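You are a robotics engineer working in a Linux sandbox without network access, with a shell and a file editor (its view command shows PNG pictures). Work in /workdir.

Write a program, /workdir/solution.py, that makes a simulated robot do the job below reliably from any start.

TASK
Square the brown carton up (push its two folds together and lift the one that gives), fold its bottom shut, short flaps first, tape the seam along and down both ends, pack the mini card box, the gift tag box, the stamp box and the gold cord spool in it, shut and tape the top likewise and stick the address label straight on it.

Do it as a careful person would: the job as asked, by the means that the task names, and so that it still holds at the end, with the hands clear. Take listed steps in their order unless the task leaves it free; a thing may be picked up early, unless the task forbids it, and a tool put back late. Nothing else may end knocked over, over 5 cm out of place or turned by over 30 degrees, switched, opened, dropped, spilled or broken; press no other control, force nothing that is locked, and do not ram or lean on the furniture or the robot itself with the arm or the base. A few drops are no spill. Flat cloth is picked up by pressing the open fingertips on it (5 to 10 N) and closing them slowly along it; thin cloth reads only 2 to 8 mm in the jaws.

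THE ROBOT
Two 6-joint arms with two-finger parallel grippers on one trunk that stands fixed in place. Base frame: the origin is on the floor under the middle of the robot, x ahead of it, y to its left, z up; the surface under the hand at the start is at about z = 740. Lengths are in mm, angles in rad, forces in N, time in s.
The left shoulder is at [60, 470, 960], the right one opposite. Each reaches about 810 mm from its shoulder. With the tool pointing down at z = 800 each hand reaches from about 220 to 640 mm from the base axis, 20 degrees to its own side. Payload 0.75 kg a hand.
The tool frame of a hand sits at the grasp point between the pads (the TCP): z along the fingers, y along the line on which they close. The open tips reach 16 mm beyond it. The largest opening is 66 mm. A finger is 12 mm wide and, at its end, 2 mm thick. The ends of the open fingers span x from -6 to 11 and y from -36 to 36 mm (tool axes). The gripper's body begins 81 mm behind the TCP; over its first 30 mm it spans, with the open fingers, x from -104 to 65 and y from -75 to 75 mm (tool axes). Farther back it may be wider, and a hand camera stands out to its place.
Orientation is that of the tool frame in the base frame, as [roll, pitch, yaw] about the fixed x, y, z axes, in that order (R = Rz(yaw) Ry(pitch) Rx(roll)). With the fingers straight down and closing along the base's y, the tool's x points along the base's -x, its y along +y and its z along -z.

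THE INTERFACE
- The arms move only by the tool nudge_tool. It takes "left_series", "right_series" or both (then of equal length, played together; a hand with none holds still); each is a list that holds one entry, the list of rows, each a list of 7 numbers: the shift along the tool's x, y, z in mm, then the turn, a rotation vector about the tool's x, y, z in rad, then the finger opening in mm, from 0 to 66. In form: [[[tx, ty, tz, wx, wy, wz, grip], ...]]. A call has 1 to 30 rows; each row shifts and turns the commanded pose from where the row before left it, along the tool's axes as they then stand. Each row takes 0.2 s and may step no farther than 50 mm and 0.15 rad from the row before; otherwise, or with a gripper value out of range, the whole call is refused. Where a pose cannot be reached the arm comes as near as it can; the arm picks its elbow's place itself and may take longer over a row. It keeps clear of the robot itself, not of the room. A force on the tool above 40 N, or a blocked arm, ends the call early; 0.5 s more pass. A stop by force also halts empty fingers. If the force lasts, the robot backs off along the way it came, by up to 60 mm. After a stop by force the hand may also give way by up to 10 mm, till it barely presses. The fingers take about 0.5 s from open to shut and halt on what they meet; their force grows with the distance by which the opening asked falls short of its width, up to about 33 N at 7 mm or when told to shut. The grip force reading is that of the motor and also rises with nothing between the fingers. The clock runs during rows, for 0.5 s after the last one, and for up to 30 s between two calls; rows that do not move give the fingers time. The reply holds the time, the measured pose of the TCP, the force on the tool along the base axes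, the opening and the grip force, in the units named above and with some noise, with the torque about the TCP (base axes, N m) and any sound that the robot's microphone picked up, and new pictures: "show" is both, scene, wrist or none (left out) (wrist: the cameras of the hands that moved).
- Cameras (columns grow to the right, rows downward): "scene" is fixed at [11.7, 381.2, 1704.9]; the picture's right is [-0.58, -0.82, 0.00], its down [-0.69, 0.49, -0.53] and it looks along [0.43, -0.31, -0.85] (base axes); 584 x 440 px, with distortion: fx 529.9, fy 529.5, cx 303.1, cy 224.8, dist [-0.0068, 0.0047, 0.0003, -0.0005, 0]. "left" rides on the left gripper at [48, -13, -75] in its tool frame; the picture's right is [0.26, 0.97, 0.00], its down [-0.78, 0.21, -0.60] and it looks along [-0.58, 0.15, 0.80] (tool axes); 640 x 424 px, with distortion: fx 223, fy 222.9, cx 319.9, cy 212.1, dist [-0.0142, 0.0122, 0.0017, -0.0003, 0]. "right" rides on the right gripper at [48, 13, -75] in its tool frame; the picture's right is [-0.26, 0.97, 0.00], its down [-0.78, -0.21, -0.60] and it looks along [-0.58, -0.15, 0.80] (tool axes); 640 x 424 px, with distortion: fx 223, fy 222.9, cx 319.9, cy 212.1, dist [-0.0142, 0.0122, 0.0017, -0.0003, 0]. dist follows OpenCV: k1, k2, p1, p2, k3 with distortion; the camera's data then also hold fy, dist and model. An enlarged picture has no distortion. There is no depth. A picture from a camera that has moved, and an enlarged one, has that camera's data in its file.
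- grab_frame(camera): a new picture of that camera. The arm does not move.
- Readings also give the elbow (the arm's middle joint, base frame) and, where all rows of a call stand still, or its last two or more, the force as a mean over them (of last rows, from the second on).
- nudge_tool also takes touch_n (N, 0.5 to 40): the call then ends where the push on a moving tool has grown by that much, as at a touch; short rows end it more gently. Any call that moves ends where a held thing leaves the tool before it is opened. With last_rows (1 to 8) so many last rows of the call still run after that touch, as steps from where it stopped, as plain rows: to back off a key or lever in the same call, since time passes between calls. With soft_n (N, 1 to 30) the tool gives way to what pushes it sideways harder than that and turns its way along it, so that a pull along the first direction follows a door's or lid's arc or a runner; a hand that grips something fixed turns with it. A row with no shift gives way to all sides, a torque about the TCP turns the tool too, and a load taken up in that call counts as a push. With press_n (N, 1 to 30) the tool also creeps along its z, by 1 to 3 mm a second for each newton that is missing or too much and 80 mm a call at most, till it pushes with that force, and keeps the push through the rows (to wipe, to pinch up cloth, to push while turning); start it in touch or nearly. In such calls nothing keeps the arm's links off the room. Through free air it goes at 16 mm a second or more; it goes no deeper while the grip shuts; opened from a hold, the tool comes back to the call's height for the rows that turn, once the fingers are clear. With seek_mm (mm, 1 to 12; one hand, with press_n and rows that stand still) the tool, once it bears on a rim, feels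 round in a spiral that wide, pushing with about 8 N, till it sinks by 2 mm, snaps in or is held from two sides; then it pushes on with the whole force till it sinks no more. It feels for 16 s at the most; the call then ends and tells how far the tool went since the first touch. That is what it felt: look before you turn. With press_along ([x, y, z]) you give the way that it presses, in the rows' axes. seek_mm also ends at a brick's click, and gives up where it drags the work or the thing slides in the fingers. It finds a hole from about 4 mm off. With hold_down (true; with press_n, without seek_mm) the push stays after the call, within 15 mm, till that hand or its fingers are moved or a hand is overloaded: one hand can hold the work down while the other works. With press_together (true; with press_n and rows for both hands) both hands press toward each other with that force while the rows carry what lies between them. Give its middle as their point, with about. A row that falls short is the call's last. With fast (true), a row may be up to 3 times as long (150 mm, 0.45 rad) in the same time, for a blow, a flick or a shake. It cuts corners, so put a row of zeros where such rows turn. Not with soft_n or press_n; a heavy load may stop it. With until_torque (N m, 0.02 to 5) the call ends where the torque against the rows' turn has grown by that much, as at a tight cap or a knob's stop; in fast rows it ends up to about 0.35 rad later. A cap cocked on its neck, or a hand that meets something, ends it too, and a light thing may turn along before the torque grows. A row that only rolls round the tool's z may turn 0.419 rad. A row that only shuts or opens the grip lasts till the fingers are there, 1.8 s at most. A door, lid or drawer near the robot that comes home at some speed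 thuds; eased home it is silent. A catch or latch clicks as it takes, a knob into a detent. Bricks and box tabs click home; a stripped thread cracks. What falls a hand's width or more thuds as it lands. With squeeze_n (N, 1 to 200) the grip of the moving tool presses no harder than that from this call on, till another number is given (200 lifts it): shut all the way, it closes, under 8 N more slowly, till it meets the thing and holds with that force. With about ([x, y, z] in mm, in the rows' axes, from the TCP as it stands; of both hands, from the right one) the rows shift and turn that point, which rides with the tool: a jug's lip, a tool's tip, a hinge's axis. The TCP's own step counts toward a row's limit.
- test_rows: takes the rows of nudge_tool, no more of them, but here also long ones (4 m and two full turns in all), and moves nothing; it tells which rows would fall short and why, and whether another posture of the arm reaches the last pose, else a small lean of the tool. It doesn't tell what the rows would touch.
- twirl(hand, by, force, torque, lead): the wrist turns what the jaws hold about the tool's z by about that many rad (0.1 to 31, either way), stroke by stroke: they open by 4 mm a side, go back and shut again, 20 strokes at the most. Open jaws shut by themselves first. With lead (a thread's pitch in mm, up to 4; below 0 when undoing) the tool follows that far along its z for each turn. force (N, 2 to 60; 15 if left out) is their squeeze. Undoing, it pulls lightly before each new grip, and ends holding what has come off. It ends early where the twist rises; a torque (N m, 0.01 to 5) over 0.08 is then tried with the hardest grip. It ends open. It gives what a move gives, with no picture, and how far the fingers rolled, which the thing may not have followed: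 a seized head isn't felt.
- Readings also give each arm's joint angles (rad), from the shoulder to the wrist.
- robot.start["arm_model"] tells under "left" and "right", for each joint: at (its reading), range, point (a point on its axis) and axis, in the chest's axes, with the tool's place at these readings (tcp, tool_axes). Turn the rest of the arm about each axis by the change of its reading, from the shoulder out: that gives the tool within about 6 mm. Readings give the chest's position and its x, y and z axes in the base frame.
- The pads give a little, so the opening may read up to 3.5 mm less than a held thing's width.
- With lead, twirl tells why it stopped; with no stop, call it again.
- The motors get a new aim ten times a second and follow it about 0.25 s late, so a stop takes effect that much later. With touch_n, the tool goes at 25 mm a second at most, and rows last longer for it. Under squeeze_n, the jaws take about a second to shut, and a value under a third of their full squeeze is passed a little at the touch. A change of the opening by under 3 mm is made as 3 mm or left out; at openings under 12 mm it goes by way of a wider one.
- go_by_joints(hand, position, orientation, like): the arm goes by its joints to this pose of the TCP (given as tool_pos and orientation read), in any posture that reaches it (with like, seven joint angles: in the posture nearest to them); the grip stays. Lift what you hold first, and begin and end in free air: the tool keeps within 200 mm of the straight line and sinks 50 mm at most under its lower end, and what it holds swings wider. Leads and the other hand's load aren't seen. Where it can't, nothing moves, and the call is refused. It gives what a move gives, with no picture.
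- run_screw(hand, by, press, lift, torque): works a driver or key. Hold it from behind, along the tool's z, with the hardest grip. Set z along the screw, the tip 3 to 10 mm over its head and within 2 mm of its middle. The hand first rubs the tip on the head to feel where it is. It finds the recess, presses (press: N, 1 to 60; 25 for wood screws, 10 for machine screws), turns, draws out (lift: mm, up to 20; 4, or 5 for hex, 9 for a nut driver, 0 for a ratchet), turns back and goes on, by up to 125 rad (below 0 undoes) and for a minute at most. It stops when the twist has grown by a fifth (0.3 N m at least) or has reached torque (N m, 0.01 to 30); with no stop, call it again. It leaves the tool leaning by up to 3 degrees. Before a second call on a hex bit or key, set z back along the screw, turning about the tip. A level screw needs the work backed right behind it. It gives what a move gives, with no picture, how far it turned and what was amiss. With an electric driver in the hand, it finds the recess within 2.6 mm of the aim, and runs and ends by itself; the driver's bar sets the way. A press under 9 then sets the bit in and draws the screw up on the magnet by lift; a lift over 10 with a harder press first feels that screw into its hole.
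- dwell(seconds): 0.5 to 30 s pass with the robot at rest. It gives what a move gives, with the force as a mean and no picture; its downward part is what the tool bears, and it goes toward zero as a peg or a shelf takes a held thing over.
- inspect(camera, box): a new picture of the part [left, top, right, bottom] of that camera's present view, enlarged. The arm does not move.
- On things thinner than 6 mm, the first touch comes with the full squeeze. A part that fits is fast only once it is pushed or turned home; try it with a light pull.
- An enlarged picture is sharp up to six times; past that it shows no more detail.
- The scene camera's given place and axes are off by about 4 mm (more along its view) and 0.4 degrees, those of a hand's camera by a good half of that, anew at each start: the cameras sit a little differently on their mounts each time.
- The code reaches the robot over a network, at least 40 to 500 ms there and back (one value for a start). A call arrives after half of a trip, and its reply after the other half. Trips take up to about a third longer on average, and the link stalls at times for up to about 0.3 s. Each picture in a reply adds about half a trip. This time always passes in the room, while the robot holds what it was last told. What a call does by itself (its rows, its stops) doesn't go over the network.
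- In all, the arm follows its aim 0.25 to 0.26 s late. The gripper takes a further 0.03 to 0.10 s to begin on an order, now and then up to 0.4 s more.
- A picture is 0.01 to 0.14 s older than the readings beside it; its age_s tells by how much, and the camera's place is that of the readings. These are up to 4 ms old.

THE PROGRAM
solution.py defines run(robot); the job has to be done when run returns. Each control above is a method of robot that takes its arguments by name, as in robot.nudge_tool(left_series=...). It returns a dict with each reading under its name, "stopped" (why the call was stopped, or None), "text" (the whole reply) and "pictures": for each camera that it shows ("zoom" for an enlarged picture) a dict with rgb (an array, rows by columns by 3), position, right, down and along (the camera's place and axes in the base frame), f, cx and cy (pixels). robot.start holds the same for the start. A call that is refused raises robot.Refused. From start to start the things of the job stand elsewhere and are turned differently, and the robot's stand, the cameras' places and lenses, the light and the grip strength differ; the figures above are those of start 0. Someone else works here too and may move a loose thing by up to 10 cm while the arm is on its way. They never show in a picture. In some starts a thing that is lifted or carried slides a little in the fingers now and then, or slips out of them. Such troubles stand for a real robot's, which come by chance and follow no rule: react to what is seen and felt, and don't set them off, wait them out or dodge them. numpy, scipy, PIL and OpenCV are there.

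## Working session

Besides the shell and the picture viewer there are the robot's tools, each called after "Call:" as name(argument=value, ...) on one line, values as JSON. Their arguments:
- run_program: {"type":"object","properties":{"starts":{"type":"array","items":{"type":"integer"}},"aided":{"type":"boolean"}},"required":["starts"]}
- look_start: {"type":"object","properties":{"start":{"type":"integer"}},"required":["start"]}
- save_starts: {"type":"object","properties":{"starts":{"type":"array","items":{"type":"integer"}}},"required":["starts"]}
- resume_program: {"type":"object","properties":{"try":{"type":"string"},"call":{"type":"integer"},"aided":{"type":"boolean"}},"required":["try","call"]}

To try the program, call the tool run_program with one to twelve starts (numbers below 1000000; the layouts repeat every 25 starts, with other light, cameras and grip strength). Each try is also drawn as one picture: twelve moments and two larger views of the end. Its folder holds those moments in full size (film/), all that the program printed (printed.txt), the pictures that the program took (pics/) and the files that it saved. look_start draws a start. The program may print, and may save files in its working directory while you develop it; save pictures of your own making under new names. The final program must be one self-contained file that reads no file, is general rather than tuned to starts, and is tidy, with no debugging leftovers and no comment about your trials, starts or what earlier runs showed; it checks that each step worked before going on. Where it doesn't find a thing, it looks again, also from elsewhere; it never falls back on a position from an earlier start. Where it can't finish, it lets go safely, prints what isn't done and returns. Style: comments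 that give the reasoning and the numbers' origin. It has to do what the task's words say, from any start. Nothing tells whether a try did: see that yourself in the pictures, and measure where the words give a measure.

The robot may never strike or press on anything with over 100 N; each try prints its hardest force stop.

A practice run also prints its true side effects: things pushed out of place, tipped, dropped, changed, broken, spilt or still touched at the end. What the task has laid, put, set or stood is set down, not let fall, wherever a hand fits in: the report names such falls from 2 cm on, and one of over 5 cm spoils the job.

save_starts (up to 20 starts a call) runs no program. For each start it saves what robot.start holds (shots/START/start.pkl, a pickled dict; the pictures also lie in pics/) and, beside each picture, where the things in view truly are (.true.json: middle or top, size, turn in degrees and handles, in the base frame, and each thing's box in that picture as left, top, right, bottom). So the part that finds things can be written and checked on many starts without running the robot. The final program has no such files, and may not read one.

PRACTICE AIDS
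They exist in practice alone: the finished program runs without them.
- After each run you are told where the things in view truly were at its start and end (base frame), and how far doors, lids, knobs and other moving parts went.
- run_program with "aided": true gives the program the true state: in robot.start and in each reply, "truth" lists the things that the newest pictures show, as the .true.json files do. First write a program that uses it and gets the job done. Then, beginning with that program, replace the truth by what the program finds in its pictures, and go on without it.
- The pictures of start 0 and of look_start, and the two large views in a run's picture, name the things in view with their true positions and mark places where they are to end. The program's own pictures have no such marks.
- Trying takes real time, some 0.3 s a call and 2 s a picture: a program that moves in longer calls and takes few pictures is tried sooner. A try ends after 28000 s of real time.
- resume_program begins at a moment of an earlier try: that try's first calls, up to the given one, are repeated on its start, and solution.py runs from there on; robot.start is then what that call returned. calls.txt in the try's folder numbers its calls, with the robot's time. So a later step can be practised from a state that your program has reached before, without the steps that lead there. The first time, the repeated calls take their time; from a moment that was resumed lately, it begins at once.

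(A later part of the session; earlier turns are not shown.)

Call:
run_program(starts=[108,101,102,104], aided=true)

```text
start 108: the program ran to its end; ended at 1675 s after 858 calls; force stops 0; side effects: none; picture: runs/089_start108/film.png
truly, at the start (base frame, mm): brown carton middle [434.0, 131.0, 742.0], turned -108.0 degrees; mini card box middle [516.0, 368.0, 761.0], turned -96.0 degrees; brown carton inside top [392.0, 145.0, 823.0], turned -108.0 degrees; gift tag box middle [426.0, 376.0, 758.0], turned -101.0 degrees; stamp box middle [346.0, 437.0, 759.0], turned -94.0 degrees; gold cord spool middle [333.0, 343.0, 761.0], turned 82.0 degrees; address label middle [335.0, -395.0, 815.0], turned -92.0 degrees; brown carton back wall middle [385.0, -21.0, 751.0], turned to 178.0 degrees (shut 90.0, open 0.0); brown carton back bottom flap middle [299.0, 7.0, 751.0], turned to 0.0 degrees (shut 90.0, open 0.0); brown carton back top flap middle [472.0, -49.0, 751.0], turned to 0.0 degrees (shut 90.0, open 0.0); brown carton front bottom flap middle [347.0, 159.0, 742.0], turned to 0.0 degrees (shut 90.0, open 0.0); red tape gun middle [424.0, -230.0, 769.0], turned -8.0 degrees; goods tray middle [427.0, 381.0, 745.0], turned -98.0 degrees; brown carton left wall middle [443.0, 160.0, 748.0], turned to 2.0 degrees (shut 90.0, open 0.0); brown carton left bottom flap middle [360.0, 186.0, 748.0], turned to 0.0 degrees (shut 90.0, open 0.0); brown carton front top flap middle [521.0, 103.0, 742.0], turned to 0.0 degrees (shut 90.0, open 0.0)
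truly, at the end (base frame, mm): brown carton middle [469.0, 61.0, 792.0], turned -35.0 degrees; address label middle [403.0, -37.0, 845.0], turned 55.0 degrees; brown carton left top flap middle [367.0, 35.0, 839.0], turned to 90.0 degrees (shut 90.0, open 0.0); brown carton back top flap middle [403.0, -43.0, 843.0], turned to 90.2 degrees (shut 90.0, open 0.0); brown carton front top flap middle [446.0, 28.0, 843.0], turned to 90.2 degrees (shut 90.0, open 0.0); brown carton right top flap middle [482.0, -50.0, 838.0], turned to 92.2 degrees (shut 90.0, open 0.0); brown carton back wall middle [380.0, -76.0, 792.0], turned to 92.4 degrees (shut 90.0, open 0.0); brown carton left wall middle [333.0, 57.0, 792.0], turned to 87.6 degrees (shut 90.0, open 0.0); red tape gun middle [434.0, -236.0, 769.0], turned -9.0 degrees; label feeder middle [361.0, -396.0, 777.0], turned -92.0 degrees; brown carton right wall middle [516.0, -72.0, 792.0], turned to 87.6 degrees (shut 90.0, open 0.0); brown carton left bottom flap middle [367.0, 35.0, 745.0], turned to 89.7 degrees (shut 90.0, open 0.0); goods tray middle [427.0, 381.0, 745.0], turned -98.0 degrees
truly, parts that move: brown carton back wall turns from 90 (shut) to 0 (open) degrees: 178 at the start, 45 to 178 on the way, 92.4 at the end; brown carton back bottom flap turns from 90 (shut) to 0 (open) degrees: 0 at the start, -43.5 to 90.4 on the way, 90 at the end; brown carton back top flap turns from 90 (shut) to 0 (open) degrees: 0 at the start, -47 to 90.4 on the way, 90.2 at the end; brown carton front bottom flap turns from 90 (shut) to 0 (open) degrees: 0 at the start, -47.3 to 90.4 on the way, 90 at the end; brown carton left wall turns from 90 (shut) to 0 (open) degrees: 2 at the start, 2 to 135 on the way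, 87.6 at the end; brown carton left bottom flap turns from 90 (shut) to 0 (open) degrees: 0 at the start, 0 to 151.4 on the way, 89.7 at the end; brown carton front top flap turns from 90 (shut) to 0 (open) degrees: 0 at the start, -36.7 to 90.3 on the way, 90.2 at the end; brown carton left top flap turns from 90 (shut) to 0 (open) degrees: 0 at the start, -0.1 to 109.8 on the way, 90 at the end
Trouble: the carton has moved.
Trouble: an arm met something that it should not have.
Trouble: the carton has moved.
Trouble: the tape did not run off in one piece.
The carton is packed, taped and labelled; the label is 0 degrees off the seam.

start 101: the program ran to its end; ended at 1551 s after 720 calls; force stops 1, the hardest at 40 N; side effects: none; picture: runs/089_start101/film.png
truly, at the start (base frame, mm): brown carton middle [378.0, 127.0, 742.0], turned -97.0 degrees; mini card box middle [526.0, 371.0, 761.0], turned -96.0 degrees; brown carton inside top [334.0, 132.0, 823.0], turned -97.0 degrees; gift tag box middle [436.0, 378.0, 758.0], turned -101.0 degrees; stamp box middle [355.0, 438.0, 759.0], turned -94.0 degrees; gold cord spool middle [342.0, 344.0, 761.0], turned 82.0 degrees; address label middle [331.0, -429.0, 815.0], turned -70.0 degrees; brown carton back bottom flap middle [267.0, -20.0, 751.0], turned to 0.0 degrees (shut 90.0, open 0.0); brown carton back wall middle [358.0, -32.0, 751.0], turned to 178.0 degrees (shut 90.0, open 0.0); brown carton front bottom flap middle [287.0, 138.0, 742.0], turned to 0.0 degrees (shut 90.0, open 0.0); brown carton left bottom flap middle [295.0, 168.0, 748.0], turned to 0.0 degrees (shut 90.0, open 0.0); brown carton back top flap middle [448.0, -44.0, 751.0], turned to 0.0 degrees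 (shut 90.0, open 0.0); brown carton left wall middle [382.0, 157.0, 748.0], turned to 2.0 degrees (shut 90.0, open 0.0); goods tray middle [437.0, 383.0, 745.0], turned -98.0 degrees; brown carton front top flap middle [469.0, 115.0, 742.0], turned to 0.0 degrees (shut 90.0, open 0.0); brown carton left top flap middle [469.0, 145.0, 748.0], turned to 0.0 degrees (shut 90.0, open 0.0)
truly, at the end (base frame, mm): brown carton middle [429.0, 156.0, 792.0], turned -14.0 degrees; mini card box middle [391.0, 124.0, 764.0], turned -15.0 degrees; gift tag box middle [371.0, 44.0, 761.0], turned -15.0 degrees; stamp box middle [383.0, 117.0, 796.0], turned -13.0 degrees; address label middle [331.0, -429.0, 815.0], turned -70.0 degrees; brown carton back top flap middle [396.0, -2.0, 884.0], turned to 3.1 degrees (shut 90.0, open 0.0); brown carton front top flap middle [432.0, 168.0, 882.0], turned to -17.7 degrees (shut 90.0, open 0.0); brown carton left top flap middle [340.0, 95.0, 856.0], turned to 65.7 degrees (shut 90.0, open 0.0); brown carton back wall middle [396.0, -5.0, 792.0], turned to 92.4 degrees (shut 90.0, open 0.0); brown carton right top flap middle [481.0, 57.0, 840.0], turned to 89.4 degrees (shut 90.0, open 0.0); brown carton left wall middle [304.0, 103.0, 792.0], turned to 87.6 degrees (shut 90.0, open 0.0); red tape gun middle [428.0, -222.0, 769.0], turned -3.0 degrees; goods tray middle [437.0, 383.0, 745.0], turned -98.0 degrees; brown carton back bottom flap middle [406.0, 35.0, 742.0], turned to 90.0 degrees (shut 90.0, open 0.0); brown carton right wall middle [521.0, 48.0, 792.0], turned to 87.6 degrees (shut 90.0, open 0.0); brown carton front bottom flap middle [419.0, 116.0, 742.0], turned to 90.0 degrees (shut 90.0, open 0.0)
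truly, parts that move: brown carton back bottom flap turns from 90 (shut) to 0 (open) degrees: 0 at the start, -38.6 to 90.3 on the way, 90 at the end; brown carton back wall turns from 90 (shut) to 0 (open) degrees: 178 at the start, 45 to 178 on the way, 92.4 at the end; brown carton front bottom flap turns from 90 (shut) to 0 (open) degrees: 0 at the start, -47.3 to 90.3 on the way, 90 at the end; brown carton left bottom flap turns from 90 (shut) to 0 (open) degrees: 0 at the start, 0 to 151.3 on the way, 89.7 at the end; brown carton back top flap turns from 90 (shut) to 0 (open) degrees: 0 at the start, -47 to 3.5 on the way, 3.1 at the end; brown carton left wall turns from 90 (shut) to 0 (open) degrees: 2 at the start, 2 to 135 on the way, 87.6 at the end; brown carton front top flap turns from 90 (shut) to 0 (open) degrees: 0 at the start, -41.5 to 3.5 on the way, -17.7 at the end; brown carton left top flap turns from 90 (shut) to 0 (open) degrees: 0 at the start, -0.7 to 109.9 on the way, 65.7 at the end
Trouble: an arm met something that it should not have.
Trouble: the carton has moved.
Trouble: the carton has moved.
Trouble: the carton has moved.
Trouble: the carton has moved.
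Trouble: the carton has moved.
Not done: shut and tape the top, stick the label on.

start 102: the program ran to its end; ended at 280 s after 139 calls; force stops 0; side effects: none; picture: runs/089_start102/film.png
truly, at the start (base frame, mm): brown carton middle [469.0, -43.0, 742.0], turned -76.0 degrees; mini card box middle [532.0, 256.0, 761.0], turned -88.0 degrees; brown carton inside top [426.0, -54.0, 823.0], turned -76.0 degrees; gift tag box middle [442.0, 252.0, 758.0], turned -93.0 degrees; stamp box middle [354.0, 300.0, 759.0], turned -86.0 degrees; gold cord spool middle [354.0, 205.0, 761.0], turned 90.0 degrees; address label middle [381.0, -545.0, 815.0], turned -81.0 degrees; brown carton left bottom flap middle [377.0, -36.0, 748.0], turned to 0.0 degrees (shut 90.0, open 0.0); brown carton front bottom flap middle [381.0, -66.0, 742.0], turned to 0.0 degrees (shut 90.0, open 0.0); goods tray middle [442.0, 257.0, 745.0], turned -90.0 degrees; brown carton back bottom flap middle [420.0, -221.0, 751.0], turned to 0.0 degrees (shut 90.0, open 0.0); brown carton left wall middle [462.0, -14.0, 748.0], turned to 2.0 degrees (shut 90.0, open 0.0); brown carton back wall middle [509.0, -198.0, 751.0], turned to 178.0 degrees (shut 90.0, open 0.0); brown carton left top flap middle [546.0, 7.0, 748.0], turned to 0.0 degrees (shut 90.0, open 0.0); red tape gun middle [451.0, -383.0, 769.0], turned 4.0 degrees; brown carton front top flap middle [558.0, -21.0, 742.0], turned to 0.0 degrees (shut 90.0, open 0.0)
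truly, at the end (base frame, mm): brown carton middle [510.0, -2.0, 742.0], turned -94.0 degrees; mini card box middle [532.0, 256.0, 761.0], turned -88.0 degrees; gift tag box middle [442.0, 252.0, 758.0], turned -93.0 degrees; stamp box middle [354.0, 300.0, 759.0], turned -86.0 degrees; gold cord spool middle [354.0, 205.0, 761.0], turned 90.0 degrees; address label middle [381.0, -545.0, 815.0], turned -81.0 degrees; brown carton back bottom flap middle [418.0, -2.0, 906.0], turned to -0.5 degrees (shut 90.0, open 0.0); brown carton left bottom flap middle [431.0, 113.0, 824.0], turned to 0.4 degrees (shut 90.0, open 0.0); brown carton right bottom flap middle [414.0, -109.0, 823.0], turned to 1.5 degrees (shut 90.0, open 0.0); brown carton back wall middle [510.0, -9.0, 905.0], turned to 92.6 degrees (shut 90.0, open 0.0); brown carton right wall middle [501.0, -117.0, 824.0], turned to 87.4 degrees (shut 90.0, open 0.0); brown carton left wall middle [518.0, 106.0, 824.0], turned to 87.4 degrees (shut 90.0, open 0.0); brown carton right top flap middle [588.0, -123.0, 823.0], turned to -0.0 degrees (shut 90.0, open 0.0); brown carton back top flap middle [601.0, -16.0, 905.0], turned to 0.0 degrees (shut 90.0, open 0.0); brown carton left top flap middle [605.0, 100.0, 824.0], turned to 0.0 degrees (shut 90.0, open 0.0); goods tray middle [442.0, 257.0, 745.0], turned -90.0 degrees
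truly, parts that move: brown carton left bottom flap turns from 90 (shut) to 0 (open) degrees: 0 at the start, 0 to 0.4 on the way, 0.4 at the end; brown carton front bottom flap turns from 90 (shut) to 0 (open) degrees: 0 at the start, -0.9 to 0 on the way, -0 at the end; brown carton back bottom flap turns from 90 (shut) to 0 (open) degrees: 0 at the start, -0.5 to 0.5 on the way, -0.5 at the end; brown carton left wall turns from 90 (shut) to 0 (open) degrees: 2 at the start, 2 to 134.7 on the way, 87.4 at the end; brown carton back wall turns from 90 (shut) to 0 (open) degrees: 178 at the start, 45.3 to 178 on the way, 92.6 at the end; brown carton left top flap turns from 90 (shut) to 0 (open) degrees: 0 at the start, 0 to 0 on the way, 0 at the end; brown carton front top flap turns from 90 (shut) to 0 (open) degrees: 0 at the start, 0 to 0.5 on the way, 0.5 at the end; brown carton back top flap turns from 90 (shut) to 0 (open) degrees: 0 at the start, 0 to 0 on the way, 0 at the end
Trouble: the hands have no room to take the carton by a flap.
Trouble: the hands have no room to take the carton by a flap.
Trouble: the hands have no room to take the carton by a flap.
Trouble: the hands have no room to take the carton by a flap.
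Trouble: the hands have no room to take the carton by a flap.
Not done: fold and tape the bottom, pack the mini card box, pack the gift tag box, pack the stamp box, pack the gold cord spool, shut and tape the top, stick the label on.

start 104: the program ran to its end; ended at 1454 s after 699 calls; force stops 0; side effects: none; picture: runs/089_start104/film.png
truly, at the start (base frame, mm): brown carton middle [364.0, 157.0, 742.0], turned -82.0 degrees; mini card box middle [487.0, 445.0, 761.0], turned -79.0 degrees; brown carton inside top [320.0, 151.0, 823.0], turned -82.0 degrees; gift tag box middle [398.0, 426.0, 758.0], turned -84.0 degrees; stamp box middle [304.0, 460.0, 759.0], turned -77.0 degrees; gold cord spool middle [319.0, 366.0, 761.0], turned 99.0 degrees; address label middle [357.0, -382.0, 815.0], turned -90.0 degrees; brown carton back bottom flap middle [295.0, -14.0, 751.0], turned to 0.0 degrees (shut 90.0, open 0.0); brown carton front bottom flap middle [273.0, 145.0, 742.0], turned to 0.0 degrees (shut 90.0, open 0.0); brown carton back wall middle [386.0, -1.0, 751.0], turned to 178.0 degrees (shut 90.0, open 0.0); brown carton left bottom flap middle [273.0, 175.0, 748.0], turned to 0.0 degrees (shut 90.0, open 0.0); brown carton left wall middle [360.0, 187.0, 748.0], turned to 2.0 degrees (shut 90.0, open 0.0); goods tray middle [398.0, 431.0, 745.0], turned -81.0 degrees; brown carton back top flap middle [476.0, 11.0, 751.0], turned to 0.0 degrees (shut 90.0, open 0.0); brown carton front top flap middle [454.0, 169.0, 742.0], turned to 0.0 degrees (shut 90.0, open 0.0); brown carton left top flap middle [446.0, 199.0, 748.0], turned to 0.0 degrees (shut 90.0, open 0.0)
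truly, at the end (base frame, mm): brown carton middle [439.0, 187.0, 792.0], turned -7.0 degrees; mini card box middle [404.0, 150.0, 764.0], turned -5.0 degrees; gift tag box middle [396.0, 73.0, 761.0], turned -5.0 degrees; stamp box middle [397.0, 143.0, 796.0], turned -6.0 degrees; address label middle [357.0, -382.0, 815.0], turned -90.0 degrees; brown carton front top flap middle [440.0, 201.0, 881.0], turned to -19.6 degrees (shut 90.0, open 0.0); brown carton back top flap middle [427.0, 26.0, 884.0], turned to 3.1 degrees (shut 90.0, open 0.0); brown carton left top flap middle [358.0, 116.0, 856.0], turned to 65.7 degrees (shut 90.0, open 0.0); brown carton back wall middle [426.0, 24.0, 792.0], turned to 92.4 degrees (shut 90.0, open 0.0); red tape gun middle [417.0, -180.0, 769.0], turned 5.0 degrees; brown carton right top flap middle [503.0, 96.0, 837.0], turned to 93.2 degrees (shut 90.0, open 0.0); brown carton left wall middle [321.0, 118.0, 792.0], turned to 87.6 degrees (shut 90.0, open 0.0); goods tray middle [398.0, 431.0, 745.0], turned -81.0 degrees; brown carton back bottom flap middle [431.0, 64.0, 742.0], turned to 90.0 degrees (shut 90.0, open 0.0); brown carton front bottom flap middle [434.0, 147.0, 742.0], turned to 90.0 degrees (shut 90.0, open 0.0); brown carton right wall middle [544.0, 93.0, 792.0], turned to 87.6 degrees (shut 90.0, open 0.0)
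truly, parts that move: brown carton back bottom flap turns from 90 (shut) to 0 (open) degrees: 0 at the start, -44.7 to 90.4 on the way, 90 at the end; brown carton front bottom flap turns from 90 (shut) to 0 (open) degrees: 0 at the start, -46.9 to 90.3 on the way, 90 at the end; brown carton back wall turns from 90 (shut) to 0 (open) degrees: 178 at the start, 45 to 178 on the way, 92.4 at the end; brown carton left bottom flap turns from 90 (shut) to 0 (open) degrees: 0 at the start, 0 to 151.6 on the way, 89.7 at the end; brown carton left wall turns from 90 (shut) to 0 (open) degrees: 2 at the start, 2 to 135 on the way, 87.6 at the end; brown carton back top flap turns from 90 (shut) to 0 (open) degrees: 0 at the start, -46.7 to 3.4 on the way, 3.1 at the end; brown carton front top flap turns from 90 (shut) to 0 (open) degrees: 0 at the start, -42 to 1.8 on the way, -19.6 at the end; brown carton left top flap turns from 90 (shut) to 0 (open) degrees: 0 at the start, 0 to 109.7 on the way, 65.7 at the end
Trouble: the carton has moved.
Trouble: the carton has moved.
Trouble: the carton has moved.
Trouble: the carton has moved.
Trouble: the carton has moved.
Not done: shut and tape the top, stick the label on.
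```

```bash
cd /workdir; sh ls.sh 089
```

```text
#### runs/089_start101
 0 survey; 61 square_up; room [376. 126.] -96.94 19.70 -> [500. 134.] -98.00 1.50 3.36 floor [-2.22 0.61] [-2.29 -1.83] 96 stand_up; 111 flare; 141 right; 162 left; 183 crease_long;
  ! [call 204] stopped in row 23 (right hand): the force on the tool passed its limit at 40 N (the readings are from after the stop); the commanded pose 
  !Trouble: an arm met something that it should not have.
  ! seek 0.78
 217 crease_long; 253 seal; tape TTTTTTTTTTTTTTTTTT--- 346 roll; 359 stand_up; 374 flare; 405 mini card b; 428 gift tag bo; 453 stamp box; 477 gold cord s; 502 right; 523 left; 541 crease_long;
  !Trouble: the carton has moved.
  ! seek 0.69
 576 crease_long;
  !Trouble: the carton has moved.
  ! seek 0.70
 612 crease_long;
  !Trouble: the carton has moved.
  ! seek 0.63
  ?carton [643] K[419 74 792] hd -13 skew 93 F0[89,-20,80,2] err 19 TRUE K[420 73 792] hd -14 skew 92 F0[90,-20,66,3] 
 648 crease_long;
  !Trouble: the carton has moved.
  ! seek 0.70
 684 crease_long;
  !Trouble: the carton has moved.
  ! seek 0.71
 720 crease_long;
  !Not done: shut and tape the top, stick the label on.

carton err median 3
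#### runs/089_start102
 0 survey; 61 square_up; room [462. -46.] -75.96 37.58 -> [500. -6.] -94.00 1.31 3.02 floor [-0.84 -0.7 ] [-1.18 -0.3 ] 94 stand_up;
  !Trouble: the hands have no room to take the carton by a flap.
  ! seek 0.81
 103 stand_up;
  !Trouble: the hands have no room to take the carton by a flap.
  ! seek 0.82
 112 stand_up;
  !Trouble: the hands have no room to take the carton by a flap.
  ! seek 0.81
 121 stand_up;
  !Trouble: the hands have no room to take the carton by a flap.
  ! seek 0.81
 130 stand_up;
  !Trouble: the hands have no room to take the carton by a flap.
  ! seek 0.81
 139 stand_up;
  !Not done: fold and tape the bottom, pack the mini card box, pack the gift tag box, pack the stamp box, pack the gold cord spool, shut and tape the top

carton err median 9
#### runs/089_start104
 0 survey; 61 square_up; room [363. 161.] -81.87 17.42 -> [485. 185.] -94.00 3.24 7.05 floor [-0.02 0.07] [-1.76 -0.96] 97 stand_up; 112 flare; 142 right; 163 left; 184 crease_long; 220 seal; tape TTTTTTTTTTTTTTTTTT--- 314 roll; 327 stand_up; 342 flare; 372 mini card b; 399 gift tag bo; 427 stamp box; 453 gold cord s; 481 right; 502 left; 520 crease_long;
  !Trouble: the carton has moved.
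  ! seek 0.75
 555 crease_long;
  !Trouble: the carton has moved.
  ! seek 0.76
 591 crease_long;
  !Trouble: the carton has moved.
  ! seek 0.77
 627 crease_long;
  !Trouble: the carton has moved.
  ! seek 0.76
 663 crease_long;
  !Trouble: the carton has moved.
  ! seek 0.75
 699 crease_long;
  !Not done: shut and tape the top, stick the label on.

carton err median 5
#### runs/089_start108
 0 survey; 61 square_up; room [433. 128.] -108.26 6.08 -> [515. 128.] -98.00 2.01 3.00 floor [-0.4 0.97] [-2.75 -1.68] 96 stand_up; 111 flare; 141 right; 162 left; 183 crease_long;
  !Trouble: the carton has moved.
  ! seek 0.74
 221 crease_long; 257 seal; tape TTTTTTTTTTTTTTTTTT--- 345 roll; 358 stand_up; 373 flare; $ plan [3, 1] 6.57  403 mini card b; 428 gift tag bo;
  ! [call 442] stopped in row 4 (left hand): the held thing left the tool; the commanded pose is now the measured one
  !Trouble: an arm met something that it should not have.
  ! seek 0.70
 453 gift tag bo; 476 stamp box; 499 gold cord s; 520 right; 541 left; 559 crease_long;
  !Trouble: the carton has moved.
  ! seek 0.77
 594 crease_long; 628 seal; [701] rip, snap, rip
  !Trouble: the tape did not run off in one piece.
  ! seek 0.59
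  ?carton [707] K[419 -6 793] hd -36 skew 92 F0[89,84,86,72] err 28 TRUE K[422 -4 792] hd -35 skew 92 F0[92,90,90,90] 
  ?carton [719] K[420 -7 792] hd -36 up[1 0 57] skew 92 F0[87,86,85,68] err 33 TRUE K[422 -4 792] hd -35 skew 92 F0[92,90,90,90] 
 719 seal; [797] snap, rip tape TTTTTTTTTTTTTTTTTT--- 811 take_label; $ label 5.38  824 lay_label; 841 press_label; label at [ -1.99 -35.73 0.6 ] 0.19 label at [ -1.69 -36. 0.17] 0.22
  !The carton is packed, taped and labelled; the label is 0 degrees off the seam.

carton err median 6
```

```bash
cd /workdir && ls && wc -l src/*.py
```

```text
b.sh
build.py
calfit.py
calmod.py
design.py
dry.py
dry.sh
dv.py
e1.py
ed.py
fake.py
index.pkl
lg.sh
lq.sh
ls.sh
ls_see.py
mont.py
off.py
p1.py
p2.py
p3.py
p4.py
p5.py
p6.py
p7.py
p8.py
p9.py
pics
pl.py
q1.py
q2.py
q3.py
q4.py
q5.py
q6.py
q7.py
q8.py
q9.py
runs
sagfit.py
sagfit2.py
sh1.py
shots
solution.py
src
src_056
src_087
src_aided_078
start0
sv.py
t1.py
t2.py
t3.py
t4.py
t5.py
tails.py
v
   110 src/a_geom.py
    89 src/b_kin.py
   274 src/c_rig.py
   176 src/d_cal.py
   198 src/e_plan.py
   192 src/f_things.py
   310 src/g_see.py
  1118 src/h_job.py
    34 src/x_cal.py
    80 src/x_dev.py
    34 src/x_exp.py
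     7 src/x_main.py
    32 src/x_sag.py
    93 src/x_truth.py
  2747 total
```

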